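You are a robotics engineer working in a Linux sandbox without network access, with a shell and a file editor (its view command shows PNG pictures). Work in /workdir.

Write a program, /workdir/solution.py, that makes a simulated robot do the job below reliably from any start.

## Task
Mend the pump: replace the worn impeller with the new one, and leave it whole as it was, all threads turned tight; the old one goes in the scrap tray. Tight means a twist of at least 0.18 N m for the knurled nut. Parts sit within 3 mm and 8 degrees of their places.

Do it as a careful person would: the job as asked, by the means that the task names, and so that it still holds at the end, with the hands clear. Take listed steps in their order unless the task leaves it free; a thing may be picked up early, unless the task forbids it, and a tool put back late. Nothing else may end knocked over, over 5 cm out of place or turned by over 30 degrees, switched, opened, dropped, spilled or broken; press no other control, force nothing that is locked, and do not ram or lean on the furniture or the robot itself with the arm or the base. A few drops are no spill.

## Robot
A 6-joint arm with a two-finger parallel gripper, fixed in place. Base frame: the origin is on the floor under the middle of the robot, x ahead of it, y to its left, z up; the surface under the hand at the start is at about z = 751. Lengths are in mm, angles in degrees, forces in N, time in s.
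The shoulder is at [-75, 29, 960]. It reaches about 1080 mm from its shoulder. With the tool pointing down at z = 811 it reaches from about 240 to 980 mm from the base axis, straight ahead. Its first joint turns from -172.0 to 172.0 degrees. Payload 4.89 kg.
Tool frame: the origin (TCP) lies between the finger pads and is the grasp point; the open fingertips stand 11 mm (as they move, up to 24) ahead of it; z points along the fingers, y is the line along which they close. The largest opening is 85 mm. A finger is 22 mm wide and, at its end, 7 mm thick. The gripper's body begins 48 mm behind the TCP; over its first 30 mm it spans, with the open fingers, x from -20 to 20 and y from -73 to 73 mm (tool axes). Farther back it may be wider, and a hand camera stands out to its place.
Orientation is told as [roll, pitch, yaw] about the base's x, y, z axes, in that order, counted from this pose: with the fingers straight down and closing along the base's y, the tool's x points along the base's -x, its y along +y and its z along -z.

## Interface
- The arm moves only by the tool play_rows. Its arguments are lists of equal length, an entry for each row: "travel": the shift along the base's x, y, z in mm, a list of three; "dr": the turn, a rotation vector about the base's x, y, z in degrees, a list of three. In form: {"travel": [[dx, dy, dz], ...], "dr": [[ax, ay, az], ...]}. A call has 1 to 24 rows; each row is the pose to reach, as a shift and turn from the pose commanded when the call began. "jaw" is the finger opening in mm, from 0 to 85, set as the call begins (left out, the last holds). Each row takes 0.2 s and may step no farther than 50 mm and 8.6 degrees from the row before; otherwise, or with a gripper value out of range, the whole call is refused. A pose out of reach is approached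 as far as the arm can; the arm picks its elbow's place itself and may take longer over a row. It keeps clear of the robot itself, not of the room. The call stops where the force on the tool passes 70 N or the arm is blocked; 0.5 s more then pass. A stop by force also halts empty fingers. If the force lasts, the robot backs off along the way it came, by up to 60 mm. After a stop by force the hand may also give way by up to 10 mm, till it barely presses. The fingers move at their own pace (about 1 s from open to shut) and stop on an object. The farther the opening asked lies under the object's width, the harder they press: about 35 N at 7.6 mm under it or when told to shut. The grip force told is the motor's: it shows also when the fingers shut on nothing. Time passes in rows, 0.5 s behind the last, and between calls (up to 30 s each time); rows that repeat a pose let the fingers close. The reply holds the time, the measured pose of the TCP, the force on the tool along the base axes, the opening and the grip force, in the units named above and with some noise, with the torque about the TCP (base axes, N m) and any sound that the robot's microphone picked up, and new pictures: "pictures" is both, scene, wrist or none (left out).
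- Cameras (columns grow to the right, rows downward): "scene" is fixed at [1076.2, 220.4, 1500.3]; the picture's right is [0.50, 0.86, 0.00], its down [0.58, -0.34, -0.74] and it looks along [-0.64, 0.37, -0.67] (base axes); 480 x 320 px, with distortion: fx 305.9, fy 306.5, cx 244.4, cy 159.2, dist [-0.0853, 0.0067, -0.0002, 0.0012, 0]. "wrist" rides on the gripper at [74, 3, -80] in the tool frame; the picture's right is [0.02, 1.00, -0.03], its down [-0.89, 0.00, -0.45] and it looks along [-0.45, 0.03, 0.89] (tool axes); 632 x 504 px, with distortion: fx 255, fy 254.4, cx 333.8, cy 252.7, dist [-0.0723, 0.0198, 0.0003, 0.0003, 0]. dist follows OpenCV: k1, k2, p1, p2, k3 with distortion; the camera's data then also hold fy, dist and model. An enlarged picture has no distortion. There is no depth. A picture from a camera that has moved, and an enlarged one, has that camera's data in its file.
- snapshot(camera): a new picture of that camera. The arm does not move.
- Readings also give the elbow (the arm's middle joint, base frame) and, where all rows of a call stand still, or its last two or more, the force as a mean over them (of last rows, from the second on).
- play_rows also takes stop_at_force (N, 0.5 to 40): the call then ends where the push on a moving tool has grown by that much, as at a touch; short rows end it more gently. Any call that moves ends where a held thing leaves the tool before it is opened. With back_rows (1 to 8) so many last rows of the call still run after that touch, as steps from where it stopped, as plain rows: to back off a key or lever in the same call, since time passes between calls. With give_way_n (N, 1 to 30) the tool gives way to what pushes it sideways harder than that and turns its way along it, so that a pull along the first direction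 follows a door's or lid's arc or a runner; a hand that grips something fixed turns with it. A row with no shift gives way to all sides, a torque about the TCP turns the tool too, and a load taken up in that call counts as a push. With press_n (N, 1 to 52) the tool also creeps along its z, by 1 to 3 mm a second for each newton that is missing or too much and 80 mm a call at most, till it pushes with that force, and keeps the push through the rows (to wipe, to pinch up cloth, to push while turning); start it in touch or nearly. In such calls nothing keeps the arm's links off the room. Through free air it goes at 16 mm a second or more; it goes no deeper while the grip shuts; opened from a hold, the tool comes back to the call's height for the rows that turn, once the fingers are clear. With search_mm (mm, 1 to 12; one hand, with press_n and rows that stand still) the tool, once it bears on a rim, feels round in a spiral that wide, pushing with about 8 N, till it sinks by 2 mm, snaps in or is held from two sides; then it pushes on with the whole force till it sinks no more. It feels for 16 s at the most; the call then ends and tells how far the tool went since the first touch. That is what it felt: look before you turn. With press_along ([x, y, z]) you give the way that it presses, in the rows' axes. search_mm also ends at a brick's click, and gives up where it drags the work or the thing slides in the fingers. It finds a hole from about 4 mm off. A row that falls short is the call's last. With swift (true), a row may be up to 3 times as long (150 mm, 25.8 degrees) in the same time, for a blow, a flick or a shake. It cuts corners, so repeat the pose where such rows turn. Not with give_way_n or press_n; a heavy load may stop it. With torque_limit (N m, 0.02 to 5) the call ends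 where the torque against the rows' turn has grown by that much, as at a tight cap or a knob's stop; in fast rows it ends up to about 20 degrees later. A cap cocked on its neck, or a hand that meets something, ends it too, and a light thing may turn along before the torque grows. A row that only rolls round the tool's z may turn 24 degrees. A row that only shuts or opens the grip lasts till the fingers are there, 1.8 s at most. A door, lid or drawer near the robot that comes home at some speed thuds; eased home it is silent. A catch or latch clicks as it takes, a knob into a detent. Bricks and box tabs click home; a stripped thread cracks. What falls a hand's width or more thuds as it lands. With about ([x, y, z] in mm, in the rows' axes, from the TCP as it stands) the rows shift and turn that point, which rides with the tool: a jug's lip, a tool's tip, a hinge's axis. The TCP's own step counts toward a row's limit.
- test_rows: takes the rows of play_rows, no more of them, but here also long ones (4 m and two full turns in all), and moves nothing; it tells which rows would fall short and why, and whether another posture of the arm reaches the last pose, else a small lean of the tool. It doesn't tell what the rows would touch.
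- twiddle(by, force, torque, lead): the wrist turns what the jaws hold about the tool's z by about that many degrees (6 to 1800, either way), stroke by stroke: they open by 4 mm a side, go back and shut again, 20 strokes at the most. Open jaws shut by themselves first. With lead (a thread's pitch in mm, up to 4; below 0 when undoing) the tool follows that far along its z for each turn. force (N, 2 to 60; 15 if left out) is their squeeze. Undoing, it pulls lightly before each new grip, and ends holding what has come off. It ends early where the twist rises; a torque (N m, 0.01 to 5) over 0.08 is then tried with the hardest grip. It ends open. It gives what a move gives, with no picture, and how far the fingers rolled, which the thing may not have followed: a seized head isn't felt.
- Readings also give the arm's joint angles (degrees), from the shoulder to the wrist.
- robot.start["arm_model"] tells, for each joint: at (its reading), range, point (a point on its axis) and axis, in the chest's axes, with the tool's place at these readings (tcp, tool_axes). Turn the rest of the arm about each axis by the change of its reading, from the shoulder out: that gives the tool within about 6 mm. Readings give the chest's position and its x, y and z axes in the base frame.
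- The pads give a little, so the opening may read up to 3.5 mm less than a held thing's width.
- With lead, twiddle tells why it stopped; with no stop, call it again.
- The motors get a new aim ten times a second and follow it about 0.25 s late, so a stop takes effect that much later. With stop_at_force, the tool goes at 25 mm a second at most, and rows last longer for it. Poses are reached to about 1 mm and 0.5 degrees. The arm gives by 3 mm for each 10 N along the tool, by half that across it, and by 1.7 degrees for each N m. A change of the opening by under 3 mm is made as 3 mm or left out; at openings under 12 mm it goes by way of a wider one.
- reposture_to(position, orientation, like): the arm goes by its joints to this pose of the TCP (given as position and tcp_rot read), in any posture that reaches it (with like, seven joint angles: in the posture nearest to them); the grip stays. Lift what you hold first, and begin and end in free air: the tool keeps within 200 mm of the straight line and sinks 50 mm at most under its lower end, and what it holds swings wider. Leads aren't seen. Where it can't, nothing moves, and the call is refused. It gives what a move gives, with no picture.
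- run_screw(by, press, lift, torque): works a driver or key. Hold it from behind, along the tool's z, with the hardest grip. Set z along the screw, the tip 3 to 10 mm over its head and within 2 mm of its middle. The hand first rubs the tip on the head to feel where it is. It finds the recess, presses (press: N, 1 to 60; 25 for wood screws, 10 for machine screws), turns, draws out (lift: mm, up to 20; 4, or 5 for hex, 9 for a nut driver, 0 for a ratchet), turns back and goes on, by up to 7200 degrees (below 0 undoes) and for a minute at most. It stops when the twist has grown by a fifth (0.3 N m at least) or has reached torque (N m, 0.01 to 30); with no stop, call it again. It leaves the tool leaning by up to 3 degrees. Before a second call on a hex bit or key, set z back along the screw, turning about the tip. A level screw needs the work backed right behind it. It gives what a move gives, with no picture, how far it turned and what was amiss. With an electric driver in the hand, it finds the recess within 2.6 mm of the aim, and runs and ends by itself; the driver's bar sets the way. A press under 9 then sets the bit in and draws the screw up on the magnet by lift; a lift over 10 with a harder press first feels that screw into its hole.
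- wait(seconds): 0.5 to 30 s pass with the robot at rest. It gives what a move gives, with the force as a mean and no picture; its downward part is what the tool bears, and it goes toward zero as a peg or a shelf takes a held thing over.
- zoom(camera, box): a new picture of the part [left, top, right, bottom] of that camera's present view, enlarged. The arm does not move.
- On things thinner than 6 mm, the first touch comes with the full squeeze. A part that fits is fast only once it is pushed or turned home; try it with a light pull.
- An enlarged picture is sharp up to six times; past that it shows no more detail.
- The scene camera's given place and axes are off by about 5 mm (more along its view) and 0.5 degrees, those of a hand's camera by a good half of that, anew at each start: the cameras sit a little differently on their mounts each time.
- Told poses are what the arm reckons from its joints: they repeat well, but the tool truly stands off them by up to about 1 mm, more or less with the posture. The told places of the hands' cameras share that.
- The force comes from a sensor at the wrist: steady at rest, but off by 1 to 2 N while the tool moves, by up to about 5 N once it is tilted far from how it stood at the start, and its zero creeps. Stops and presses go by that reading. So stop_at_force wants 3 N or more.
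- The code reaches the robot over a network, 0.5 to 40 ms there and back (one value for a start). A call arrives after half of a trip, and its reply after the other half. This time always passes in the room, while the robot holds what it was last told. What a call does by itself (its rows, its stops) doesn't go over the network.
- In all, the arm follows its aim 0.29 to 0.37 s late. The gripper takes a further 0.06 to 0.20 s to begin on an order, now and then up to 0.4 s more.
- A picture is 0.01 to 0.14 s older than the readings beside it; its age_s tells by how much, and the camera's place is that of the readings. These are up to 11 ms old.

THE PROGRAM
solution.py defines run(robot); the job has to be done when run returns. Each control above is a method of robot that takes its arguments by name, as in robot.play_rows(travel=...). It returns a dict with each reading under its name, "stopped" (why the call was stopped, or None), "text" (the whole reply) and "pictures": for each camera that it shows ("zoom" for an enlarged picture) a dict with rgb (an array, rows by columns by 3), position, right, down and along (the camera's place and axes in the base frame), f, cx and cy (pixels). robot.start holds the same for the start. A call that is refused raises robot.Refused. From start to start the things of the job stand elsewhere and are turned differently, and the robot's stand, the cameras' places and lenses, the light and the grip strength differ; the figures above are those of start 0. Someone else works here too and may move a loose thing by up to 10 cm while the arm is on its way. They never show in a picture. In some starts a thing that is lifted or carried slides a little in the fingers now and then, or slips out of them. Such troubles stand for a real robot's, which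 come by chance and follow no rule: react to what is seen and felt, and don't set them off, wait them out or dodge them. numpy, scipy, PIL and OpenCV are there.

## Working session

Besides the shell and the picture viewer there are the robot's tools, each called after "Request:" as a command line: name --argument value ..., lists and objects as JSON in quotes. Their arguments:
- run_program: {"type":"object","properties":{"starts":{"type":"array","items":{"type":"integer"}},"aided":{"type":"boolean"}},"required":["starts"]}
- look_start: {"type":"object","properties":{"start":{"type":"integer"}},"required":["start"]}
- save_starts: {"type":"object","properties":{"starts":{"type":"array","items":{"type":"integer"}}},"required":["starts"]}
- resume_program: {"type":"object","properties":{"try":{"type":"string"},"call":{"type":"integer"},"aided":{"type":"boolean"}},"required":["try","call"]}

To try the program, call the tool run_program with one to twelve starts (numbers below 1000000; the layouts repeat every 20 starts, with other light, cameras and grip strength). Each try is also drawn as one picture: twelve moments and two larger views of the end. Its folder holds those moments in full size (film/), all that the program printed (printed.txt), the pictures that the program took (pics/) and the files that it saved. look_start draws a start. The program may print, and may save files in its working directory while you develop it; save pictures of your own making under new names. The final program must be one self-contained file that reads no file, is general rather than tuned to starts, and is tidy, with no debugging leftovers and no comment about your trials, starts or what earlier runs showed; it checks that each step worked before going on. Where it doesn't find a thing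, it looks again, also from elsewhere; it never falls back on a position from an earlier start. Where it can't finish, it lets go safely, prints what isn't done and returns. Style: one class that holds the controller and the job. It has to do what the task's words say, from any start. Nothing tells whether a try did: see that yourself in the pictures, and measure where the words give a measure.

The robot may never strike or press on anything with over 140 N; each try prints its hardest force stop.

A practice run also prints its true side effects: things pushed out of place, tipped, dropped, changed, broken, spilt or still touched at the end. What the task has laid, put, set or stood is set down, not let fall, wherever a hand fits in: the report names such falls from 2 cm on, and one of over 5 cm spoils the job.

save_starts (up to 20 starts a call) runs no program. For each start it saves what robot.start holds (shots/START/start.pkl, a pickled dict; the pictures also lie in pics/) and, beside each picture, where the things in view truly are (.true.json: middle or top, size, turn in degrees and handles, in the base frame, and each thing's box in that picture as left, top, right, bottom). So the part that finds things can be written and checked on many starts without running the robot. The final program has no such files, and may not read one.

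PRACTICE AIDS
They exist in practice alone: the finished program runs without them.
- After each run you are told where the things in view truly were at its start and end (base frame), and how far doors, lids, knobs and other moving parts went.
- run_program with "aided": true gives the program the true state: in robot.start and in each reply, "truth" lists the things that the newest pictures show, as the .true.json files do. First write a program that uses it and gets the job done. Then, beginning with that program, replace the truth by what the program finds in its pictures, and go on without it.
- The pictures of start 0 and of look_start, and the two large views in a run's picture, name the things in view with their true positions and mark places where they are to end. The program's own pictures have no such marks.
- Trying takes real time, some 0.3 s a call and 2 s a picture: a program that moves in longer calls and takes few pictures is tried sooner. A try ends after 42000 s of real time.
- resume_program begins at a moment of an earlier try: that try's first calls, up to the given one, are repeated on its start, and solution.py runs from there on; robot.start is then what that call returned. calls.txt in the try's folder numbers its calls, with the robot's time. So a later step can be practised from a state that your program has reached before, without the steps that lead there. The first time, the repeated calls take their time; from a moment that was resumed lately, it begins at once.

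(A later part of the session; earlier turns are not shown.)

```bash
cd /workdir && sed -n 1,480p src/40_job.py
```

```text
# ---------------------------------------------------------------- the job

FOUND = 0.35            # share of the pump's edges that a picture has to bear out
GLIMPSED = 17           # the evidence that makes a place worth a second look
SNUG, TIGHT = 0.17, 0.26
WRIST_SWING = 160.0
SHOULDER_SWING, ELBOW_ROOM = 105.0, (270, 365)  # farther round, or nearer in, the arm may meet the robot's body
LEANS = range(-32, 57, 4)
LOOKOUT = 330.0         # the hand's height over the table while it searches
UPRIGHT_SPREAD = (3, 3, 3, 0.01, 0.01, 3)
FREE_SPREAD = (3, 3, 3, 4, 4, 4)


class PumpRepair:
    """Controller and job. A step that goes wrong raises RuntimeError and is begun again."""

    def __init__(self, robot):
        self.robot = robot
        self.reading, self.still = robot.start, True
        self.arm = self.measure_arm(robot.start)
        self.mount_error = np.zeros(6)
        self.scale = 1.0
        self.pump = self.seat = self.tray = None
        self.table = ROUGH_TABLE_HEIGHT
        self.nuts, self.parts = [], []
        self.cover = self.worn = self.new = None
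        self.held = self.in_hand = None

    # ------------------------------------------------------------ arm

    @staticmethod
    def measure_arm(start):
        model = start["arm_model"]
        points, axes, tcp = (np.array(model[key], float) for key in ("point", "axis", "tcp"))
        links = np.cross([points[3] - points[1], points[4] - points[3]], axes[1])
        return SimpleNamespace(shoulder=points[0] + start["chest position"],
                               length=np.linalg.norm(links, axis=1).sum(),
                               sideways=abs((tcp - points[0]) @ axes[1]),
                               wrist=abs((points[6] - points[5]) @ axes[5]),
                               hand=abs((tcp - points[5]) @ axes[6]))

    @property
    def tool(self):
        turn = Rotation.from_euler("xyz", self.reading["tcp_rot"], degrees=True)
        return frame(turn.as_matrix() @ FINGERS_DOWN, self.reading["position"])

    @property
    def wrist_angle(self):
        return self.reading["joint angles"][-1]

    def outward_yaw(self, position):
        """The hand's yaw at which its last joint is centred; the camera is then on the robot's side."""
        offset = position - self.arm.shoulder
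        return bearing(offset) - np.degrees(np.arcsin(min(self.arm.sideways / np.hypot(*offset[:2]), 1)))

    def wrist_at(self, pose):
        """Where the last two axes cross at a pose of the tool, and the way that the last but one runs."""
        wrist = pose[:3, 3] - self.arm.hand * pose[:3, 2]
        return wrist, unit(np.cross(pose[:3, 2], heading(self.outward_yaw(wrist) + 90)))

    def wrist_angle_at(self, pose):
        x, y, _ = self.wrist_at(pose)[1] @ pose[:3, :3]
        return bearing((-x, y))

    def forearm_end(self, pose):
        wrist, axis = self.wrist_at(pose)
        return wrist - self.arm.wrist * axis

    def spare_reach(self, pose):
        return self.arm.length - 8 - np.linalg.norm(self.forearm_end(pose) - self.arm.shoulder)

    def spare_room(self, pose):
        """How much nearer the hand may come before the elbow meets the robot's body."""
        end = self.forearm_end(pose)
        return level_distance(end, self.arm.shoulder) - np.interp(self.outward_yaw(end), (0, 40), ELBOW_ROOM)

    def within_reach(self, pose):
        """The pose, drawn in towards the robot as far as is needed."""
        inward = -heading(bearing(pose[:3, 3] - self.arm.shoulder))
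        for _ in range(150):
            if self.spare_reach(pose) >= 0:
                break
            pose = shifted(pose, 3 * inward)
        return pose

    def overswing(self, pose):
        """By how much the first joint would stand too far round at a pose."""
        yaw = self.outward_yaw(self.wrist_at(pose)[0])
        return yaw - np.clip(yaw, -SHOULDER_SWING, SHOULDER_SWING)

    def swung(self, pose, share=1.0):
        """The pose, swung round towards the robot's front by a share of what is needed."""
        return upright(self.arm.shoulder, -share * self.overswing(pose)) @ shifted(pose, -self.arm.shoulder)

    def within_range(self, pose):
        """The nearest pose that the arm reaches without meeting the robot's body."""
        outward = heading(bearing(pose[:3, 3] - self.arm.shoulder))
        return self.within_reach(self.swung(shifted(pose, max(-self.spare_room(pose), 0) * outward)))

    def play(self, shifts, turns, **options):
        """Plays rows and tells whether a touch or twist that was asked for stopped them."""
        self.reading = self.robot.play_rows(travel=np.asarray(shifts, float).tolist(),
                                            dr=np.asarray(turns, float).tolist(), **options)
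        self.still = not (np.any(shifts) or np.any(turns) or options)
        stopped = self.reading["stopped"] or ""
        if self.held:
            self.held.pose = self.tool @ self.in_hand
            if self.reading["finger_gap"] < 0.4 * self.held.width or "left the tool" in stopped:
                part, self.held = self.held, None
                raise lost(part, "slipped out of the fingers")
        if stopped and not options.keys() & {"stop_at_force", "torque_limit", "press_n"}:
            raise RuntimeError(f"the arm was stopped ({stopped})")
        return bool(stopped)

    def rest(self, rows=1, **options):
        return self.play(np.zeros((rows, 3)), np.zeros((rows, 3)), **options)

    def move(self, *goals, step=35.0, **options):
        """Goes straight from pose to pose, step mm a row at most, and tells whether it was stopped."""
        path = [self.tool]
        for goal in goals:
            path += glide(path[-1], goal, step)
        for first in range(0, len(path) - 1, 22):
            origin, *rows = path[first:first + 23]
            if self.play([row[:3, 3] - origin[:3, 3] for row in rows],
                         [rotation_vector(row[:3, :3] @ origin[:3, :3].T) for row in rows], **options):
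                return True
            if "out of reach" in self.reading["text"] and np.linalg.norm(self.tool[:3, 3] - rows[-1][:3, 3]) > 15:
                raise RuntimeError("the arm does not get there")
        return False

    def settle(self, goal, within=0.8):
        """Goes to a pose in free air and works off what the move falls short by."""
        for _ in range(4):
            error = np.linalg.inv(goal) @ self.tool
            if (np.linalg.norm(error[:3, 3] * (1, 1, 0.5)) < within
                    and np.linalg.norm(rotation_vector(error[:3, :3])) < 0.65):
                return
            self.move(goal, step=10)

    def feel_to(self, goal, step=2.0, force=5):
        """Moves gently to a pose and tells whether the hand touched something first."""
        return self.move(goal, step=step, stop_at_force=force)

    def rise(self, height, step=10.0):
        self.move(self.within_reach(shifted(self.tool, height * UP)), step=step)

    def roll(self, angle, advance=0.0, step=23.0, **options):
        """Turns about the tool's z (clockwise from above if positive) while advancing along it."""
        axis, count = self.tool[:3, 2], int(np.ceil(abs(angle) / step))
        for done in range(0, count, 24):
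            shares = np.arange(1, min(24, count - done) + 1)[:, None] / count
            if self.play(shares * advance * axis, shares * angle * axis, **options):
                return True
        return False

    def clear_height(self):
        """The TCP's height at which the hand and what it holds pass over the pump and what lies on it."""
        if self.pump is None:
            return self.table + LOOKOUT
        tops = [heights_of(part, part.pose)[1] for part in self.parts
                if part.astray and part.pose is not None and part is not self.held]
        hang = self.held.radius if self.held and self.held.astray else 0
        return max([self.pump[2, 3] + KNOB_TOP * self.scale, *tops]) + 50 + hang

    def aloft(self, pose):
        return self.within_range(shifted(pose, max(self.clear_height() - pose[2, 3], 0) * UP))

    def travel(self, goal):
        """Goes up, across and down to a pose."""
        if abs(self.overswing(self.tool)) > 3:
            self.move(*[self.swung(self.tool, share) for share in np.linspace(0.05, 1, 20)])
        way = []
        if level_distance(goal[:3, 3], self.tool[:3, 3]) > 30 or abs(self.wrist_angle_at(goal) - self.wrist_angle) > 30:
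            start, end = self.aloft(self.tool), self.aloft(goal)
            way += [start, start] if start[2, 3] > self.tool[2, 3] + 5 else []
            way += self.way_round(start, end)
            way += [end, end] if end[2, 3] > goal[2, 3] + 5 else []
        self.move(*way, goal)

    def way_round(self, start, end):
        """Poses between two others that keep the hand off the robot and its last joint within range."""
        def polar(pose):
            offset = pose[:3, 3] - self.arm.shoulder
            return np.array([np.hypot(*offset[:2]), bearing(offset), offset[2], self.wrist_angle_at(pose)])

        change, way = np.abs(polar(end) - polar(start)), []
        for radius, angle, rise, wrist in np.linspace(polar(start), polar(end),
                                                      int(max(change[1] / 25, change[3] / 120)) + 2)[1:-1]:
            position = self.arm.shoulder + radius * heading(angle) + rise * UP
            way.append(self.within_range(pointing_down(position, self.outward_yaw(position) - wrist)))
        return way

    def set_jaw(self, gap):
        if abs(self.reading["finger_gap"] - gap) > 2:
            self.rest(jaw=float(min(gap, 85)))

    # ------------------------------------------------------------ seeing

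    def look(self, centre=None, radius=None):
        """A wrist picture: the whole view, or enlarged on a ball round centre."""
        if not self.still:
            self.rest()
        if centre is None:
            picture = self.robot.snapshot(camera="wrist")["pictures"]["wrist"]
        else:
            picture = self.robot.zoom(camera="wrist", box=self.zoom_box(centre, radius))["pictures"]["zoom"]
        view = remounted(make_view(picture, self.tool, self.reading["finger_gap"]), self.mount_error)
        if self.held:
            view.screens.append((self.held.pose, self.held.model.solids + (0, 0, 2, -1, 8)))
        return view

    def zoom_box(self, centre, radius):
        start = self.robot.start
        lens = start["pictures"]["wrist"]
        turn = Rotation.from_euler("xyz", start["tcp_rot"], degrees=True).as_matrix()
        as_at_start = apply(frame(turn @ FINGERS_DOWN, start["position"]) @ np.linalg.inv(self.tool), centre)
        offset = as_at_start - lens["position"] - turn @ FINGERS_DOWN @ self.mount_error[:3]
        depth = max(offset @ lens["along"], 20)
        slope = np.array([offset @ lens["right"], offset @ lens["down"]]) / depth
        square = slope @ slope
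        pixel = slope * (1 + lens["dist"][0] * square + lens["dist"][1] * square ** 2) * lens["f"]
        size = np.array(lens["rgb"].shape[1::-1])
        half = size / 2 * np.clip(2 * radius * lens["f"] * np.sqrt(1 + square) / depth / size[1], 1 / 6, 1)
        middle = np.clip(pixel + (lens["cx"], lens["cy"]), half, size - half)
        return [int(round(value)) for value in (*(middle - half), *(middle + half))]

    def hover(self, point, height, back=0.0, turn=0.0):
        """Takes the hand to a height over a point, set back towards the camera's side."""
        yaw = self.outward_yaw(point) + turn
        self.travel(self.within_range(pointing_down(np.append(point[:2], height) - back * heading(yaw), yaw)))

    def on_pump(self, point):
        return apply(self.pump, np.asarray(point) * self.scale)

    def pump_model(self):
        if not self.cover.on_pump:
            return open_pump_model(self.scale)
        return closed_pump_model(self.scale, [nut.lift if nut.on_pump else None for nut in self.nuts])

    def discover_pump(self):
        """Finds the pump roughly: where the scene camera suggests, else anywhere within reach."""
        scene = make_view(self.robot.snapshot(camera="scene")["pictures"]["scene"])
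        ahead = bearing(self.tool[:3, 3] - self.arm.shoulder)
        sweep = [self.arm.shoulder + 680 * heading(yaw) for yaw in sorted(range(-120, 121, 20),
                                                                          key=lambda yaw: abs(yaw - ahead))]
        self.set_jaw(85)
        for place, radius in [(p, 70) for p in pump_candidates(scene, 3)] + [(p, 220) for p in sweep]:
            self.hover(place, self.table + LOOKOUT, back=-20)
            found = self.pump_in_view(self.look(), place, radius, 4.0)
            found = self.pump_in_view(self.look(found[0][:3, 3], 105), found[0][:3, 3], 12, 2.0)
            if found[1] > 1.4 * FOUND:
                return found[0], found[2]
        raise RuntimeError("the pump is nowhere to be seen")

    @staticmethod
    def pump_in_view(view, place, radius, step):
        fits = []
        for scale in np.arange(0.92, 1.21, 0.04):
            guess = upright(np.append(place[:2], ROUGH_TABLE_HEIGHT + BOARD_THICKNESS + HOUSING_HEIGHT * scale))
            fits.append((*best_fit(view, closed_pump_model(scale, (1, 1, 1)), guess, radius, (4, 4, 8, 0.01, 0.01, 4),
                                   yaws=np.arange(0, 120, 1.25 * step), step=step), scale))
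        return max(fits, key=lambda fit: fit[1])

    def survey(self):
        """Measures the pump's place and scale, and how the wrist camera sits, from several sides."""
        self.pump, self.mount_error = None, np.zeros(6)
        self.pump, self.scale = self.discover_pump()
        model, views, poses = closed_pump_model(self.scale, (1, 1, 1)), [], []
        for turn, above in ((0, 90), (-110, 25), (110, 25), (20, 15)):
            self.hover(self.pump[:3, 3], self.clear_height() + above, back=-30, turn=turn)
            views.append(self.look(self.on_pump(12 * UP), 88 * self.scale))
            if not poses:
                self.turn_to_outlet(views[0])
            pose, share = best_fit(views[-1], model, self.pump, 16, UPRIGHT_SPREAD, rises=range(-20, 21, 4), step=2.0)
            if share < FOUND:
                raise RuntimeError("the pump is not where it was seen")
            poses.append(pose)
        lifts = self.calibrate(views, poses)
        self.touch_knob()
        self.table = self.pump[2, 3] - HOUSING_HEIGHT * self.scale - BOARD_THICKNESS
        self.nuts = [make_part(f"{which} nut", "nut", self.scale) for which in ("first", "second", "third")]
        self.cover = make_part("cover", "cover", self.scale)
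        self.worn = make_part("worn impeller", "impeller", self.scale)
        self.new = make_part("new impeller", "impeller", self.scale)
        self.parts = [*self.nuts, self.cover, self.worn, self.new]
        self.new.on_pump, self.new.astray = False, True
        for nut, stud, lift in zip(self.nuts, STUDS, lifts):
            nut.stud, nut.lift = stud, max(lift, 0)

    def calibrate(self, views, poses):
        """Solves for the camera's mounting error, the pump's pose and scale, and the nuts' lifts."""
        marks = np.vstack([STUDS + (PLATE + NUT_TOP) * UP, -STUDS * 0.85 + PLATE * UP])

        def pump(x):
            return nudged(self.pump, np.array([*x[6:9], 0, 0, x[9]]))

        def mark_misses(x):
            points = apply(pump(x), marks * (self.scale + x[10]))
            misses = [project(remounted(view, x[:6]), points) - project(view, apply(pose, marks * self.scale))
                      for view, pose in zip(views, poses)]
            return np.concatenate([np.ravel(misses), x[:6] / (4, 4, 0.01, 0.4, 0.4, 0.4)])

        def arrange(change):
            x = rough + change
            model = closed_pump_model(self.scale + x[10], x[11:])
            return [(remounted(view, x[:6]), model, pump(x)) for view in views]

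        rough = np.append(least_squares(mark_misses, np.zeros(11), loss="soft_l1").x, np.ones(3))
        change, shares = fit_edges(arrange, (1, 1, 0.01, 0.3, 0.3, 0.3, 1, 1, 2, 1, 0.02, 1, 1, 1),
                                   reaches=(1.2, 0.8, 0.5, 0.4, 0.4))
        if min(shares) < FOUND:
            raise RuntimeError("the views of the pump do not agree")
        x = rough + change
        self.mount_error, self.pump, self.scale = x[:6], pump(x), self.scale + x[10]
        return x[11:]

    def touch_knob(self):
        """Feels the height of the cover's knob, and so learns how far back on the hand the camera sits."""
        self.set_jaw(0)
        top = self.on_pump(KNOB_TOP * UP)
        goal = pointing_down(top + fingertip(0) * UP, self.outward_yaw(top))
        self.travel(shifted(goal, 15 * UP))
        if not self.feel_to(shifted(goal, -15 * UP), step=1.4, force=4):
            raise RuntimeError("the cover's knob is not where it was seen")
        error = self.tool[2, 3] - goal[2, 3]
        self.pump = shifted(self.pump, error * UP)
        self.mount_error[2] -= error
        self.rise(20)

    def turn_to_outlet(self, view):
        """Of the three turns that the studs allow, takes the one that puts the outlet pipe on blue."""
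        pipe = np.array([[radius * heading(OUTLET_BEARING + side) - 10 * UP for radius in (70, 80, 90)]
                         for side in (-4, 0, 4)]) * self.scale
        self.pump = max((self.pump @ upright((0, 0, 0), yaw) for yaw in (0, 120, 240)),
                        key=lambda pose: blueness(colours_at(view, apply(pose, pipe))).mean())

    def sight_pump(self):
        """Measures anew where the pump stands."""
        if not self.held:
            self.set_jaw(max(self.reading["finger_gap"], 40))
        for above, turn in ((0, 0), (110, 0), (110, 70), (110, -70)):
            if above:
                self.hover(self.pump[:3, 3], self.clear_height() + above, back=-50, turn=turn)
                view = self.look()
                pose, share = best_fit(view, self.pump_model(), self.pump, 140, (4, 4, 0.01, 0.01, 0.01, 4),
                                       yaws=range(-60, 60, 4), step=2.5)
                if share < 0.8 * FOUND:
                    continue
                self.pump = pose
            self.hover(self.pump[:3, 3], self.clear_height() + 10, back=-60 if self.held else -35, turn=turn)
            if self.refit_pump(self.look(self.on_pump(10 * UP), 80 * self.scale)):
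                return
        raise RuntimeError("the pump is not to be seen")

    def refit_pump(self, view):
        pose, share = best_fit(view, self.pump_model(), self.pump, 6, (3, 3, 0.01, 0.01, 0.01, 3), yaws=range(-6, 7, 2))
        if share > FOUND:
            self.pump = pose
            for part in self.parts:
                if part.on_pump:
                    part.pose = self.home_of(part)
        return share > FOUND

    def home_of(self, part):
        """The pose of a part in its place on the pump."""
        if part.kind == "nut":
            return upright(self.on_pump(part.stud + (PLATE + part.lift) * UP))
        if part.kind == "cover":
            return self.pump
        return self.pump @ (frame(position=SHAFT_FOOT * self.scale * UP) if self.seat is None else self.seat)

    def sight(self, part, guess, radius=8, rises=(0,), any_yaw=False, keep_range=False):
        """Looks closely for a part near a guessed pose. Returns its pose, or None."""
        view = self.look(middle_of(part, guess), part.radius + radius + 4)
        if part is self.held:
            view.screens = []
        from_top = unit(view.camera[:3, 3] - guess[:3, 3]) @ guess[:3, 2] > 0.4
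        yaws = range(0, part.period, 3) if any_yaw and part.period else range(-9, 10, 3)
        pose, share = best_fit(view, part.model if from_top else part.outline, guess, radius, FREE_SPREAD,
                               yaws if from_top and part.period else (0,), rises, step=1.5 if part.period else 1.0)
        if share < part.share:
            return None
        if keep_range:
            ray = unit(pose[:3, 3] - view.camera[:3, 3])
            pose = shifted(pose, (guess[:3, 3] - pose[:3, 3]) @ ray * ray)
        if part.kind == "impeller":
            bore = make_model(bore_edges(), scale=self.scale)
            pose = max((pose @ upright((0, 0, 0), yaw) for yaw in (0, 45 * from_top)),
                       key=lambda turned: trace_edges(view, bore, turned, 0.7)[3].sum())
        return pose

    def search(self, part):
        """Finds a part however it lies, looking ever farther from where it was last."""
        centre = self.pump[:3, 3]
        last = centre + 200 * heading(self.outward_yaw(centre) - 60) if part.pose is None else part.pose[:3, 3]
        self.set_jaw(85)
        for shift, back, proof in ((0, -25, part.proof), (75, 40, 0.8 * part.proof)):
            patches = disc_grid(np.append(last[:2] + shift, self.table + BOARD_THICKNESS), 480, 150)
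            patches = sorted(patches[np.abs(level_distance(patches, self.arm.shoulder) - 650) < 350],
                             key=lambda patch: level_distance(patch, last))
            patches.insert(0 if level_distance(last, centre) < 130 else 9, self.on_pump(10 * UP))
            for patch in patches:
                self.hover(patch, self.table + LOOKOUT, back=back)
                for middle in self.likely_places(part, patch + part.top / 2 * UP):
                    pose = self.identify(part, middle, proof)
                    if pose is not None:
                        return pose
        raise LookupError(f"the {part.name} is nowhere to be seen")

    def twins_of(self, part):
        """The middles of the other parts of its kind."""
        return [middle_of(other, other.pose) for other in self.parts
                if other.kind == part.kind and other.pose is not None and not other.astray]

    def likely_places(self, part, centre):
        """The likeliest places of a part's middle in the level patch round centre."""
        view, step = self.look(centre, 110 + part.radius), np.sqrt(part.radius) / 2.8
        places, middles = disc_grid(centre, 110, step), []
        for twin in self.twins_of(part):
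            apart = np.linalg.norm(project(view, places) - project(view, twin), axis=1)
            places = places[apart > 1.2 * part.radius * pixels_per_mm(view, twin)]
        for found, middle in glimpses(view, part, places, step):
            known = project(view, np.reshape(middles + self.twins_of(part), (-1, 3)))
            apart = np.linalg.norm(known - project(view, middle), axis=1) / pixels_per_mm(view, middle)
            if found > GLIMPSED and np.all(apart > 12):
                middles.append(middle)
        return middles[:3]

    def identify(self, part, middle, proof):
        """Looks at a place from several sides. Returns the pose of the part if it lies there, else None."""
        outward, views = self.outward_yaw(middle), []
        aside = 0.5 * (self.table + LOOKOUT + 80 - middle[2])
        for offset in (*aside * heading(outward + np.array([90, 180, -90])), 0):
            self.hover(middle + offset, self.table + LOOKOUT, back=-55)
            views.append(self.look(middle, part.radius + 22))
        step = np.sqrt(part.radius) / 1.8
        places = disc_grid(middle, 5 * step, step, np.arange(-24, 25, 1.5 * step))
        poses = likely_poses(views, part.outline, all_attitudes(15), places, step, 8, part.top / 2 * UP)
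        for pose, found in sorted((fit_from_afar(views, part.outline, pose) for pose in poses), key=lambda fit: -fit[1]):
            if found < proof or not self.can_lie_at(part, pose):
                break
            if part.kind == "impeller" and looks_rusty(views[-1], part, pose) != (part is self.worn):
                break
            if part.period:
                pose = self.sight(part, pose, radius=3, any_yaw=True)
            if pose is not None:
                return turned_like(part, pose)
        return None

    def can_lie_at(self, part, pose):
        """Tells that a pose is not inside a twin, the table or the pump."""
        middle, home = middle_of(part, pose), middle_of(part, self.home_of(part))
        sunk = part.period and level_distance(middle, home) < 30 and middle[2] < home[2] - 3
        return not (sunk or middle[2] < self.table
                    or any(np.linalg.norm(middle - twin) < 12 for twin in self.twins_of(part)))

    def find_tray(self):
        """Finds the scrap tray and measures it from above. Returns the middle of its floor."""
        centre = self.pump[:3, 3]
        around = [centre + 170 * heading(self.outward_yaw(centre) + turn) for turn in (120, 180, -120, 60, -60)]
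        rim = self.table + BOARD_THICKNESS + TRAY_RIM
        for place in ([] if self.tray is None else [self.tray.middle]) + around:
            for _ in range(3):
                self.hover(place, self.table + LOOKOUT, back=-50)
                tray = red_tray(self.look(), np.append(place[:2], rim))
                if tray is None:
                    break
                if level_distance(tray.middle, place) < 15:
                    self.tray = tray
                    return tray.middle + (TRAY_FLOOR - TRAY_RIM) * UP
                place = tray.middle
        raise RuntimeError("the scrap tray is nowhere to be seen")

    def obstacles(self, but):
        """Upright cylinders (x, y, radius, bottom, top) round all that is known to stand about, but one part."""
        closed = self.cover.on_pump and but is not self.cover
        pump = [(0, 0, 61, -HOUSING_HEIGHT, 24 - HOUSING_HEIGHT),
                (0, 0, HOUSING_RADIUS + 1, -HOUSING_HEIGHT, PLATE if closed else -12),
                *[(*radius * heading(OUTLET_BEARING)[:2], 17, -HOUSING_HEIGHT, 0) for radius in (72, 93)],
```

```bash
cd /workdir && sed -n 481,1019p src/40_job.py | head -c 29000
```

```text
                *[(x, y, radius, -12, top) for x, y, _ in STUDS for radius, top in ((11, PLATE), (4, STUD_TOP))],
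                *[(0, 0, KNOB_RADIUS, 0, KNOB_TOP)] * closed]
        leaflet = [(0, 450, 310 - 0.6 * height, -HOUSING_HEIGHT, height - 60) for height in range(0, 250, 50)]
        things = [(*self.on_pump((x, y, 0))[:2], radius * self.scale, *self.pump[2, 3] + np.multiply(ends, self.scale))
                  for x, y, radius, *ends in pump + leaflet]
        things += [(*middle_of(part, part.pose)[:2], part.radius, *heights_of(part, part.pose)) for part in self.parts
                   if part is not but and part.pose is not None and (part.kind == "nut" or not part.on_pump)]
        if self.tray is not None:
            things += [(x, y, 5, self.table, z) for i in range(4)
                       for x, y, z in line(self.tray.corners[i - 1], self.tray.corners[i], 8)[0]]
        return np.array(things)

    def free_spot(self, part):
        """Looks for bare table near the pump, on the robot's side, with room for a part and the hand."""
        centre = np.append(self.pump[:2, 3], self.table)
        inward = -heading(bearing(centre - self.arm.shoulder))
        self.hover(centre + 115 * inward, self.clear_height() + 90)
        step = 4
        points = level_map(centre, 420, step)
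        distance = level_distance(points, centre)
        near_side = (points - centre) @ inward > 0.25 * distance
        clutter = clutter_map(self.look(), points, near_side & (distance > 130) & (distance < 280))
        for x, y, radius, *_ in self.obstacles(part):
            clutter[level_distance(points, (x, y)) < radius + 5] = 3
        handy = near_side & (distance > 170) & (distance < 320) & (points[..., 0] > self.arm.shoulder[0] - 30)

        def best(radius):
            cost = np.abs(distance - 190) / 1000 + 10 * ~handy
            for room, weight in ((max(radius + 15, 45), 4), (max(radius + 35, 65), 0.5)):
                disc = cv2.getStructuringElement(cv2.MORPH_ELLIPSE, (2 * int(room / step) + 1,) * 2)
                cost += weight * cv2.filter2D(clutter, -1, disc / disc.sum())
            return points[np.unravel_index(cost.argmin(), cost.shape)]

        if part is not self.cover and self.cover.on_pump and self.worn.on_pump:
            clutter[level_distance(points, best(self.cover.radius)) < self.cover.radius] = 3
        return best(part.radius)

    # ------------------------------------------------------------ handling

    def awkwardness(self, tool, gap, obstacles):
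        """How badly a pose of the tool, and the way to it, suit the arm's range and the things around."""
        hand, floor = hand_points(gap), self.table + BOARD_THICKNESS
        near = obstacles[level_distance(obstacles, tool[:3, 3]) - obstacles[:, 2] < 200]
        way = [tool, backed(tool, 35), shifted(backed(tool, 35), 60 * UP)]
        points = np.concatenate([apply(pose, hand) for pose in way])[:, None]
        rooms = np.max([level_distance(points, near) - near[:, 2], near[:, 3] - points[..., 2],
                        points[..., 2] - near[:, 4]], 0).min(0)
        crowding = 0.4 * np.clip(25 - rooms.min(initial=25), 0, 21) ** 2 + 150 * np.maximum(3 - rooms, 0).sum()
        low = (max(floor + 3 - apply(tool, hand[hand[:, 2] < -45])[:, 2].min(), 0)
               + max(floor + 75 - self.forearm_end(tool)[2], 0))
        short = max(-self.spare_reach(tool), -self.spare_reach(way[1]), 0)
        cramped = max(-self.spare_room(tool), 0) + 40 * abs(self.overswing(way[1]))
        turn = abs(self.wrist_angle_at(tool))
        return crowding + 200 * (low + short) + 5 * cramped + 0.1 * turn + 1000 * (turn > 150)

    def choose_grip(self, part):
        """The grip (yaw, lean, roll, aside) that is squarest to a part, of those that the arm has room for."""
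        obstacles = self.obstacles(part)
        obstacles = obstacles[(obstacles[:, 4] > heights_of(part, part.pose)[0] + 3) & (not part.on_pump)]
        if part.kind == "nut" and part.astray:
            options = [*product(part.grip_yaws, range(-176, 181, 4), [0], (0, -6, 6)),
                       *product(part.grip_yaws, [0], (-90, 90), (0, -6, 6))]
        else:
            options = product(part.grip_yaws, range(-92, 93, 4), [0], [0])
        best, least = None, np.inf
        for yaw, lean, roll, aside in sorted(options, key=lambda option: np.abs(option[1:]).sum()):
            tool = grip_on(part, part.pose, yaw, lean, roll, aside)
            across, between, along = apply(np.linalg.inv(tool) @ part.pose, part.pinch * UP)
            cost = (4 * abs(lean) + 4 * max(LEANS[0] - lean, lean - LEANS[-1], 0) + 10 * abs(roll) + 15 * abs(aside)
                    + 150 * np.maximum([along + 2 - fingertip(part.width), abs(across) - 8, 3 * abs(between) - 9], 0).sum()
                    + 400 * sum(np.trace(tool[:3, :3].T @ failed) > 2.75 for failed in part.failed_grips))
            if cost < least and tool[2, 2] < -0.5:
                cost += self.awkwardness(tool, part.width + 16, obstacles)
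                if cost < least:
                    best, least = (yaw, lean, roll, aside), cost
        if least > 5000:
            raise RuntimeError(f"the {part.name} lies so that the fingers cannot get at it")
        return best

    def grasp(self, part):
        """Sets the fingers round a part, looking again on the way, and shuts them."""
        part.pose = levelled(part.pose, 3)
        grip = self.choose_grip(part)
        goal = grip_on(part, part.pose, *grip)
        self.set_jaw(part.width + 16)
        if part.astray:
            part.failed_grips.append(goal[:3, :3])
            self.travel(self.aloft(backed(goal, 35)))
            self.approach(backed(goal, 35), part)
        else:
            self.travel(backed(goal, 35))
        tumbled = tilt_of(part.pose) > 30
        pose = self.sight(part, part.pose, 4 if tumbled else 8, rises=np.linspace(-3, 3, 5), keep_range=tumbled)
        if pose is None:
            raise lost(part, "is no longer where it was seen")
        turn = bearing(part.pose[:3, 0] @ pose[:3, :3])
        part.pose = levelled(pose, 3)
        goal = grip_on(part, part.pose, grip[0] + 45 * round(turn / 45), *grip[1:])
        self.settle(backed(goal, part.top - part.pinch + part.depth + 4))
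        self.approach(goal, part)
        self.settle(goal)
        self.shut_on(part)
        part.failed_grips.clear()
        self.hold(part)

    def approach(self, goal, part):
        if self.feel_to(goal, step=4.5) and np.linalg.norm(self.tool[:3, 3] - goal[:3, 3]) > 2.5:
            self.move(backed(self.tool, 20), step=10)
            raise lost(part, "was not reached, for the hand met something")

    def shut_on(self, part):
        self.rest(jaw=0)
        if not 0.5 * part.width < self.reading["finger_gap"] < part.width + 4:
            self.set_jaw(part.width + 16)
            raise lost(part, "is not between the fingers")

    def hold(self, part):
        self.held, self.in_hand = part, np.linalg.inv(self.tool) @ part.pose

    def pick_up(self, part):
        """Takes a part that lies loose, on the pump or off it."""
        self.grasp(part)
        bottom = heights_of(part, part.pose)[0]
        if bottom > self.table + 80:
            goal = shifted(self.tool, max(self.on_pump(STUD_TOP * UP)[2] + 6 - bottom, 10) * UP)
        else:
            goal = backed(self.tool, 30)
        part.on_pump = False
        if self.feel_to(goal, step=2.5 if bottom > self.table + 80 else 5, force=12):
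            self.release()
            if level_distance(part.pose[:3, 3], self.home_of(part)[:3, 3]) < 3 and tilt_of(part.pose) < 5:
                part.on_pump, part.astray = True, False
            raise RuntimeError(f"the {part.name} sticks")

    def check_hold(self):
        """Measures how the held part sits in the fingers."""
        part = self.held
        pose = self.sight(part, part.pose, radius=5, rises=range(-10, 5, 2))
        if pose is None:
            raise lost(part, "is not to be seen in the fingers")
        part.pose = pose
        self.hold(part)

    def release(self):
        part, self.held = self.held, None
        self.rest(jaw=float(part.width + 14))

    def carrying_pose(self, target, yaws=(0,)):
        """The tool's pose that brings the held part to a target, turned by the handiest of some yaws."""
        poses = [target @ upright((0, 0, 0), yaw) @ np.linalg.inv(self.in_hand) for yaw in yaws]
        return min(poses, key=lambda pose: abs(self.wrist_angle_at(pose)))

    def resting_pose(self, spot, yaw, lean):
        """The tool's pose, at about this yaw and lean, when the held part or the fingers touch down at a spot."""
        part = self.held
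        pose = levelled(pointing_down(spot, yaw, lean) @ self.in_hand, 3 if part.astray else 10)
        pose = shifted(pose, spot - (*middle_of(part, pose)[:2], heights_of(part, pose)[0]))
        return above(spot[2], pose @ np.linalg.inv(self.in_hand), part.width)

    def set_down(self, spot, lowest):
        """Lowers the held part, as upright as may be, until it rests at spot or, failing that, as low as lowest."""
        part, obstacles = self.held, self.obstacles(self.held)
        lean = min(LEANS, key=lambda lean: tilt_of(pointing_down(spot, 0, lean) @ self.in_hand) + 0.2 * abs(lean))
        yaw = min(range(0, 360, 15),
                  key=lambda yaw: self.awkwardness(self.resting_pose(spot, yaw, lean), part.width + 14, obstacles))
        self.travel(shifted(self.resting_pose(spot, yaw, lean), 50 * UP))
        if not part.astray:
            self.check_hold()
        goal = self.resting_pose(spot, yaw, lean)
        self.settle(shifted(goal, 48 * UP))
        touched = self.feel_to(shifted(goal, 8 * UP), step=5)
        if not (touched or self.feel_to(shifted(goal, (lowest - spot[2] - 12) * UP))):
            raise RuntimeError(f"there is nothing under the {part.name}")
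        if self.tool[2, 3] > goal[2, 3] + (14 if part.astray else 4):
            raise RuntimeError(f"something is in the way under the {part.name}")
        self.release()
        self.move(backed(self.tool, 35), step=10)
        pose = self.sight(part, part.pose) if tilt_of(part.pose) < 12 else None
        part.astray = pose is None or tilt_of(pose) > 12
        if not part.astray:
            part.pose = pose

    def park(self, spot=None):
        self.set_down(self.free_spot(self.held) if spot is None else spot, self.table)

    def turn_over(self, part):
        """Takes an overturned disc by its rim, swings it through under the hand and lays it down again."""
        spot, obstacles, gap = self.free_spot(part), self.obstacles(part), 30
        high = self.clear_height() + 2 * part.radius

        def handiest(pose, sides):
            grips = [(rim_grip(part, pose, yaw, side), 55 * pose[:3, :3] @ heading(yaw), side)
                     for yaw, side in product(range(0, 360, 15), sides)]
            return min(grips, key=lambda grip: self.awkwardness(grip[0], gap, obstacles) - 100 * grip[0][2, 3])

        grip, outward, side = handiest(part.pose, (1, -1))
        self.set_jaw(gap)
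        self.travel(self.aloft(shifted(grip, outward)))
        self.approach(shifted(grip, outward), part)
        self.approach(grip, part)
        self.rest(jaw=0)
        self.rise(high - grip[2, 3])
        if self.reading["finger_gap"] < 1:
            raise lost(part, "is not between the fingers")
        self.hover(spot, high)
        part.pose = upright(spot)
        goal, outward, _ = handiest(upright(spot + 24 * UP), [-side])
        self.travel(shifted(goal, (high - goal[2, 3]) * UP))
        self.feel_to(goal, step=4.5)
        self.set_jaw(gap)
        self.feel_to(goal, step=4.5)
        self.move(shifted(self.tool, outward), step=5)

    def retrieve(self, part):
        """Sees to it that a stray part stands upright, clear of the pump; one that lies is turned up in stages."""
        for _ in range(6):
            if self.held is not part:
                part.pose = self.search(part)
                if tilt_of(part.pose) < 8 and level_distance(part.pose[:3, 3], self.pump[:3, 3]) > 160:
                    part.astray = False
                elif tilt_of(part.pose) > 120 and part.kind != "nut":
                    self.turn_over(part)
                else:
                    self.pick_up(part)
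            if self.held is part:
                self.park()
            if not part.astray:
                return
        raise RuntimeError(f"the {part.name} does not come to stand upright")

    def fetch(self, part):
        """Ends with a loose part held squarely; one that is held askew is set down and taken again."""
        for _ in range(3):
            if part.astray:
                self.retrieve(part)
            if self.held is not part:
                self.pick_up(part)
            self.check_hold()
            pinch = apply(self.in_hand, part.pinch * UP)
            if tilt_of(self.in_hand) > 173 and abs(pinch[0]) < 5 and pinch[2] < fingertip(part.width) - 1:
                return
            self.park()
        raise RuntimeError(f"the {part.name} does not sit squarely in the fingers")

    def bring_over_home(self, part, height, yaws=(0,)):
        self.sight_pump()
        self.fetch(part)
        self.travel(shifted(self.carrying_pose(self.home_of(part), yaws), height * UP))

    def line_up(self, target, height, yaws=(0,)):
        """Brings the held part exactly to a height over a target. Returns the tool's pose at the target."""
        self.check_hold()
        goal = self.carrying_pose(target, yaws)
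        self.settle(shifted(goal, height * UP), within=0.45)
        return goal

    # ------------------------------------------------------------ threads

    def nut_grip(self, nut, wrist_angle=0):
        """The tool's pose at a nut on its stud; the higher the nut sits, the deeper it is taken."""
        home = shifted(self.home_of(nut), -0.3 * nut.lift * UP)
        return grip_on(nut, home, self.outward_yaw(home[:3, 3]) - wrist_angle)

    def reach_for_nut(self, nut):
        """Sets the open fingers round a nut on its stud."""
        self.sight_pump()
        goal = self.nut_grip(nut)
        self.set_jaw(nut.width + 13)
        self.travel(backed(goal, 28))
        self.approach(goal, nut)

    def regrip_nut(self, nut, wrist_angle):
        """Opens, swings the wrist back and shuts on the nut again."""
        self.set_jaw(nut.width + 12)
        if abs(wrist_angle - self.wrist_angle) > 3:
            self.roll(wrist_angle - self.wrist_angle)
        self.settle(self.nut_grip(nut, wrist_angle))
        self.shut_on(nut)

    def turn_nut(self, nut, angle, **options):
        """Turns the gripped nut, following its thread. Tells whether its twist stopped the turn."""
        before = self.wrist_angle
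        stopped = self.roll(angle, angle / 360 * THREAD_PITCH * self.scale, **options)
        turns = (self.wrist_angle - before) / 360
        nut.lift = float(np.clip(nut.lift - turns * THREAD_PITCH, 0, max(THREAD_LENGTH, nut.lift)))
        return stopped

    def comes_free(self):
        """Pulls lightly on the gripped nut and tells whether it follows."""
        start = self.tool
        if not self.feel_to(shifted(start, 5 * UP), step=1.0, force=4):
            return self.tool[2, 3] > start[2, 3] + 3.5
        return False

    def unscrew(self, nut):
        """Ends with the nut held, free of its thread."""
        self.reach_for_nut(nut)
        self.regrip_nut(nut, 0)
        self.turn_nut(nut, -30, step=6)
        for _ in range(12):
            nut.pose = self.home_of(nut)
            self.in_hand = np.linalg.inv(self.tool) @ nut.pose
            if nut.lift >= THREAD_LENGTH and self.comes_free():
                self.held, nut.on_pump = nut, False
                return
            self.turn_nut(nut, -WRIST_SWING - self.wrist_angle)
            self.regrip_nut(nut, WRIST_SWING)
            self.turn_nut(nut, -self.wrist_angle)
        raise RuntimeError(f"the {nut.name} does not come off")

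    def put_on_stud(self, nut):
        nut.lift = THREAD_LENGTH
        free, yaws = (STUD_TOP - PLATE - THREAD_LENGTH) * self.scale, range(0, 360, 5)
        self.bring_over_home(nut, free + 24, yaws)
        stud = upright(self.on_pump(nut.stud))
        view = self.look(stud[:3, 3] + 12 * UP, 20)
        seen, share = best_fit(view, stud_model(self.scale, view.camera[:3, 3] - stud[:3, 3]), stud, 1.5,
                               (1, 1, 0.01, 0.01, 0.01, 0.01), step=0.5)
        home = shifted(self.home_of(nut), (seen[:3, 3] - stud[:3, 3]) * (share > nut.share))
        self.lower_onto(self.line_up(home, free + 5, yaws), free)
        nut.on_pump, nut.lift = True, nut.lift + (nut.pose[2, 3] - home[2, 3]) / self.scale
        self.release()

    def lower_onto(self, goal, length):
        """Lowers the held part over a pin of this length, feeling round for it if the part lands on top."""
        part = self.held

        def went_down():
            self.check_hold()
            return part.pose[2, 3] < self.home_of(part)[2, 3] + length / 2

        if not self.feel_to(shifted(goal, -10 * UP), step=1.5):
            raise RuntimeError(f"the {part.name} met nothing at its place")
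        if not went_down():
            self.rest(12, press_n=8, search_mm=3, press_along=[0, 0, -1])
            if not went_down():
                raise RuntimeError(f"the {part.name} does not go down into its place")

    def run_down(self, nut):
        """Turns a nut that sits on its stud down to its seat, slowly over the last turn."""
        for stroke in range(14):
            self.regrip_nut(nut, -WRIST_SWING)
            push = {} if stroke else {"press_n": 4}
            quick = min((nut.lift - 1.0) / THREAD_PITCH * 360, 2 * WRIST_SWING)
            stopped = quick > 20 and self.turn_nut(nut, quick, torque_limit=0.1, **push)
            if not stopped and self.wrist_angle < WRIST_SWING - 20:
                stopped = self.turn_nut(nut, WRIST_SWING - self.wrist_angle, step=7, torque_limit=0.1)
            if stopped and self.twist_up(nut, SNUG):
                return
        raise RuntimeError(f"the {nut.name} does not come to its seat")

    def twist_up(self, nut, twist):
        """Turns a nut on in small steps until it resists with this twist. Tells whether it does."""
        self.regrip_nut(nut, min(self.wrist_angle, WRIST_SWING - 60))
        zero = []
        for _ in range(3):
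            self.rest()
            zero.append(self.reading["ft_torque"][2])
        twists = [0.0]
        for _ in range(25):
            self.roll(2)
            twists.append(self.reading["ft_torque"][2] - np.mean(zero))
            if np.mean(twists[-2:]) >= twist:
                return True
        return False

    def leave_nut(self, nut):
        self.set_jaw(nut.width + 14)
        self.rise(25)

    # ------------------------------------------------------------ steps

    def take_off(self, part):
        """Takes a nut or the cover off the pump and lays it on the table."""
        if part.on_pump:
            spot = self.free_spot(part)
            if part.kind == "nut":
                self.unscrew(part)
            else:
                self.sight_pump()
                self.pick_up(part)
            self.park(spot)
        elif self.held is part:
            self.park()

    def pull_worn_impeller(self):
        worn = self.worn
        self.sight_pump()
        pose = self.sight(worn, self.home_of(worn), radius=3, rises=range(0, 16, 3), any_yaw=True)
        if pose is None:
            worn.on_pump = self.seat is None
            raise lost(worn, "is not to be seen in the pump")
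        worn.pose = pose
        if self.seat is None:
            seat = np.linalg.inv(self.pump) @ pose
            self.seat = upright(seat[2, 3] * UP, bearing(seat[:3, 0]))
        self.grasp(worn)
        self.rise((STUD_TOP - SHAFT_FOOT) * self.scale + 8, step=3)
        worn.on_pump = False

    def scrap_worn_impeller(self):
        if self.worn.on_pump:
            self.pull_worn_impeller()
        elif self.held is not self.worn:
            if self.is_scrapped():
                return
            self.fetch(self.worn)
        self.set_down(self.find_tray(), self.table + TRAY_FLOOR)
        if not self.is_scrapped():
            raise RuntimeError("the worn impeller is not in the tray")

    def is_scrapped(self):
        """Looks whether the worn impeller stands on the tray's floor."""
        floor = self.find_tray()
        room = self.tray.width / 2 - self.worn.radius
        pose = self.sight(self.worn, upright(floor), 1.4 * room + 3, rises=(-BOARD_THICKNESS, 0), any_yaw=True)
        if pose is None or tilt_of(pose) > 8:
            return False
        self.worn.pose, self.worn.astray = pose, False
        return True

    def fit_new_impeller(self):
        new = self.new
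        if new.on_pump:
            self.grasp(new)
        else:
            self.bring_over_home(new, (STUD_TOP - SHAFT_FOOT) * self.scale + 12, range(0, 360, 90))
            goal = self.line_up(self.home_of(new), SHAFT_LENGTH * self.scale + 5, range(0, 360, 90))
            self.feel_to(shifted(goal, -3 * UP), step=1.5)
            if self.tool[2, 3] - goal[2, 3] > (SHAFT_LENGTH - 3) * self.scale:
                raise RuntimeError("the new impeller does not go onto the shaft")
            new.on_pump = True
        for force in (20, 35, 48):
            self.rest(12, press_n=force, press_along=[0, 0, -1])
            pose = self.sight(new, self.home_of(new), radius=2, rises=range(0, 20, 2))
            if force > 20 and pose is not None and pose[2, 3] < self.home_of(new)[2, 3] + 0.7:
                break
        self.rest(10, press_n=3, press_along=[0, 0, -1])
        self.release()
        self.rise(40)
        self.sight_pump()
        self.check_home(new)

    def check_home(self, part):
        home = self.home_of(part)
        pose = self.sight(part, home, radius=4, rises=range(0, 22, 3))
        if pose is None:
            part.on_pump = False
            raise lost(part, "is not to be seen in its place")
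        part.pose, error = pose, np.linalg.inv(home) @ pose
        turned = wrapped(bearing(error[:3, 0]), part.period)
        if np.linalg.norm(error[:3, 3]) > 1.8 or tilt_of(error) > 4 or abs(turned) > 6:
            raise lost(part, "is not home")

    def refit_cover(self):
        studs = STUD_TOP * self.scale
        self.bring_over_home(self.cover, studs + 14)
        self.lower_onto(self.line_up(self.pump, studs + 5), studs)
        self.release()
        self.rise(40)
        self.check_home(self.cover)
        self.cover.on_pump = True

    def screw_on(self, nut):
        if nut.on_pump:
            self.reach_for_nut(nut)
        else:
            self.put_on_stud(nut)
        self.run_down(nut)
        self.leave_nut(nut)
        if nut.lift > 2.2:
            self.unscrew(nut)
            raise RuntimeError(f"the {nut.name} jammed above its seat")
        nut.lift = 0.0

    def tighten(self, nut):
        self.reach_for_nut(nut)
        tight = self.twist_up(nut, TIGHT)
        self.leave_nut(nut)
        if not tight:
            raise RuntimeError(f"the {nut.name} is not tight")

    # ------------------------------------------------------------ the whole

    def plan(self):
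        """The steps in their order, each with the words for it."""
        def for_nuts(words, action):
            return [(f"{words} nut {i + 1}", lambda i=i: action(self.nuts[i])) for i in range(len(STUDS))]

        return [("find the pump", self.survey),
                ("find the new impeller and the tray", self.find_tray),
                *for_nuts("take off", self.take_off),
                ("take off the cover", lambda: self.take_off(self.cover)),
                ("put the worn impeller in the tray", self.scrap_worn_impeller),
                ("fit the new impeller", self.fit_new_impeller),
                ("put the cover back", self.refit_cover),
                *for_nuts("screw on", self.screw_on),
                *for_nuts("tighten", self.tighten),
                ("see that the worn impeller is still in the tray", self.scrap_worn_impeller)]

    def attempt(self, words, action, tries=12):
        for _ in range(tries):
            try:
                for part in self.parts:
                    if part.astray:
                        self.retrieve(part)
                action()
                return True
            except (RuntimeError, self.robot.Refused) as trouble:
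                print(f"{words}: {trouble}")
                self.back_off()
            except LookupError as trouble:
                print(f"{words}: {trouble}")
                break
        return False

    def back_off(self):
        """Gets the hand clear, letting go first of anything that is fast on the pump."""
        try:
            if self.held and self.held.on_pump:
                self.release()
            elif not self.held and self.reading["gripper_force"] > 5:
                self.set_jaw(self.reading["finger_gap"] + 14)
            self.rise(max(self.clear_height() - self.tool[2, 3], 0))
        except (RuntimeError, self.robot.Refused) as trouble:
            print(f"backing off: {trouble}")

    def run(self):
        steps = self.plan()
        while steps and self.attempt(*steps[0]):
            steps.pop(0)
        if self.held:
            self.attempt("let go", lambda: self.held and self.park())
        self.back_off()
        print("Not done: " + "; ".join(words for words, _ in steps) if steps else "The pump is mended.")


def run(robot):
    PumpRepair(robot).run()
```

```bash
cd /workdir && grep -n -B28 -A6 "in the way under" runs/022_start117/log.txt | cut -c1-220 | head -70; ls runs/022_start117 runs/022_start117/pics | head -30
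```

```text
459-  c297 t 473.2 2 [  3.1   1.3 -13.8] [-0.2 -0.3 -0.3]  -> [879.8, 496.1, 820.1] [-0.2, -16.0, 23.3] j -0.1 F [0.5, 0.8, 0.4] Tz -0.02 gap 36.7 0.0 
460-  c298 t 474.9 5 [  5.8   2.2 -19.7] [0.2 0.1 0.3] {'stop_at_force': 5} -> [885.5, 498.1, 800.3] [-0.2, -16.0, 23.8] j -0.7 F [0.5, 0.0, 0.9] Tz 0.02 gap 36.7 0.1 
461-  c299 t 476.3 1 [0. 0. 0.] [0. 0. 0.] {'jaw': 0} -> [885.8, 497.9, 800.4] [0.3, -15.8, 23.7] j -0.7 F [0.8, 0.3, 0.7] Tz 0.01 gap 21.1 34.3 
462-  c300 t 478.1 6 [-7.4 -3.4 28.9] [0. 0. 0.] {'stop_at_force': 12} -> [877.8, 494.5, 829.8] [0.3, -15.8, 23.7] j -0.7 F [0.5, 0.6, -0.4] Tz -0.03 gap 21.1 35.0 
463-> check_hold
464-> sight new impeller 
465-  c301 t 479.0 1 [0. 0. 0.] [0. 0. 0.]  -> [877.7, 494.5, 829.5] [0.3, -15.8, 23.7] j -0.7 F [0.7, 0.8, -0.4] Tz -0.02 gap 21.1 34.7 
466-  c302 zoom pic 43 [122, 189, 438, 441]
467-    fit pic 43 n 200 [881.88 496.16 791.85] yaw 68.7 tilt 0.3 share 0.66 0.0s
468-< sight new impeller [881.88 496.16 791.85] yaw 68.7 tilt 0.3 
469-< check_hold in_hand [ 5.93 -0.36 37.45] yaw 134.0 tilt 164.5
470-> free_spot new impeller
471-  c303 t 482.7 15 [-315.7  -36.3  211.7] [-7.5 13.9  7.2]  -> [562.2, 458.8, 1041.2] [-0.2, -0.3, 31.0] j 0.1 F [0.2, -0.5, 0.2] Tz 0.01 gap 21.1 34.2 
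472-  c304 t 483.5 1 [0. 0. 0.] [0. 0. 0.]  -> [562.8, 458.5, 1041.0] [-0.2, -0.3, 31.0] j 0.1 F [0.4, -0.7, -0.1] Tz 0.01 gap 21.1 35.2 
473-  c305 snapshot pic 44 
474-< free_spot [370.89 695.73 753.83]
475-> set_down  753.8279605879874
476-  c306 t 487.4 15 [-194.2  233.6 -199.5] [ 11.3 -10.4  28.8]  -> [368.7, 691.6, 841.7] [0.5, -15.4, 59.6] j -4.2 F [0.5, -0.2, 0.2] Tz 0.03 gap 21.1 35.1 
477-> check_hold
478-> sight new impeller 
479-  c307 t 488.2 1 [0. 0. 0.] [0. 0. 0.]  -> [368.7, 691.5, 841.6] [0.5, -15.4, 59.6] j -4.2 F [0.9, 0.1, 0.2] Tz 0.03 gap 21.1 34.5 
480-  c308 zoom pic 45 [121, 189, 437, 442]
481-    fit pic 45 n 200 [372.49 699.5  804.01] yaw 109.1 tilt 11.0 share 0.52 0.0s
482-< sight new impeller [372.49 699.5  804.01] yaw 109.1 tilt 11.0 
483-< check_hold in_hand [ 1.48  0.44 38.59] yaw 131.1 tilt 175.5
484-  c309 t 489.1 1 [-0.7 -1.4  5.4] [ 0.3 -0.7  0.3]  -> [367.8, 690.8, 847.0] [-0.2, -15.8, 60.2] j -4.7 F [0.0, 0.0, 0.2] Tz 0.02 gap 21.1 34.8 
485-  c310 t 491.4 8 [  0.2  -0.7 -40. ] [ 0.3  0.1 -0.1] {'stop_at_force': 5} -> [367.7, 689.6, 807.6] [-0.2, -16.3, 60.3] j -4.7 F [-0.1, -0.9, 1.2] Tz 0.02 gap 20.7 34.9 
486-  c311 t 492.7 11 [  0.3   0.5 -20.6] [-0.2  0.3 -0.2] {'stop_at_force': 5} -> [367.4, 689.6, 804.9] [-0.2, -16.2, 60.3] j -4.7 F [0.8, 0.3, 0.7] Tz 0.03 gap 20.7 34.5 stopped in row 4: the force on the tool changed 
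487:! set_down something is in the way under the new impeller
488:! fetch something is in the way under the new impeller
489-> back_off
490-  c312 t 496.4 15 [  0.    0.  146.3] [0. 0. 0.]  -> [368.0, 689.6, 951.4] [-0.2, -16.3, 60.3] j -4.7 F [-0.1, -0.1, -0.5] Tz -0.01 gap 20.7 34.8 
491-> sight_pump
492-  c313 t 499.3 11 [ 329.4 -121.5    9.8] [-11.8  11.5 -27.4]  -> [697.4, 567.2, 960.3] [0.2, 0.3, 32.3] j 0.3 F [0.0, -0.5, 0.1] Tz 0.01 gap 20.7 34.5 
493-  c314 t 500.1 1 [0. 0. 0.] [0. 0. 0.]  -> [697.3, 567.8, 960.9] [0.2, 0.3, 32.4] j 0.3 F [0.5, -0.2, 0.6] Tz 0.02 gap 20.7 35.0 
494-  c315 zoom pic 46 [59, 0, 508, 358]
runs/022_start117:
calls.txt
film
film.png
log.txt
pics
printed.txt
rec.pkl
solution.py

runs/022_start117/pics:
000_scene.json
000_scene.png
000_wrist.json
000_wrist.png
001_scene.json
001_scene.png
004_wrist.json
004_wrist.png
005_zoom.json
005_zoom.png
009_zoom.json
009_zoom.png
013_zoom.json
013_zoom.png
018_zoom.json
018_zoom.png
022_zoom.json
022_zoom.png
032_zoom.json
```

```bash
cd /workdir && grep -n -B28 -A30 "does not go onto the shaft" runs/022_start122/log.txt | cut -c1-220 | head -90
```

```text
(no output)
```

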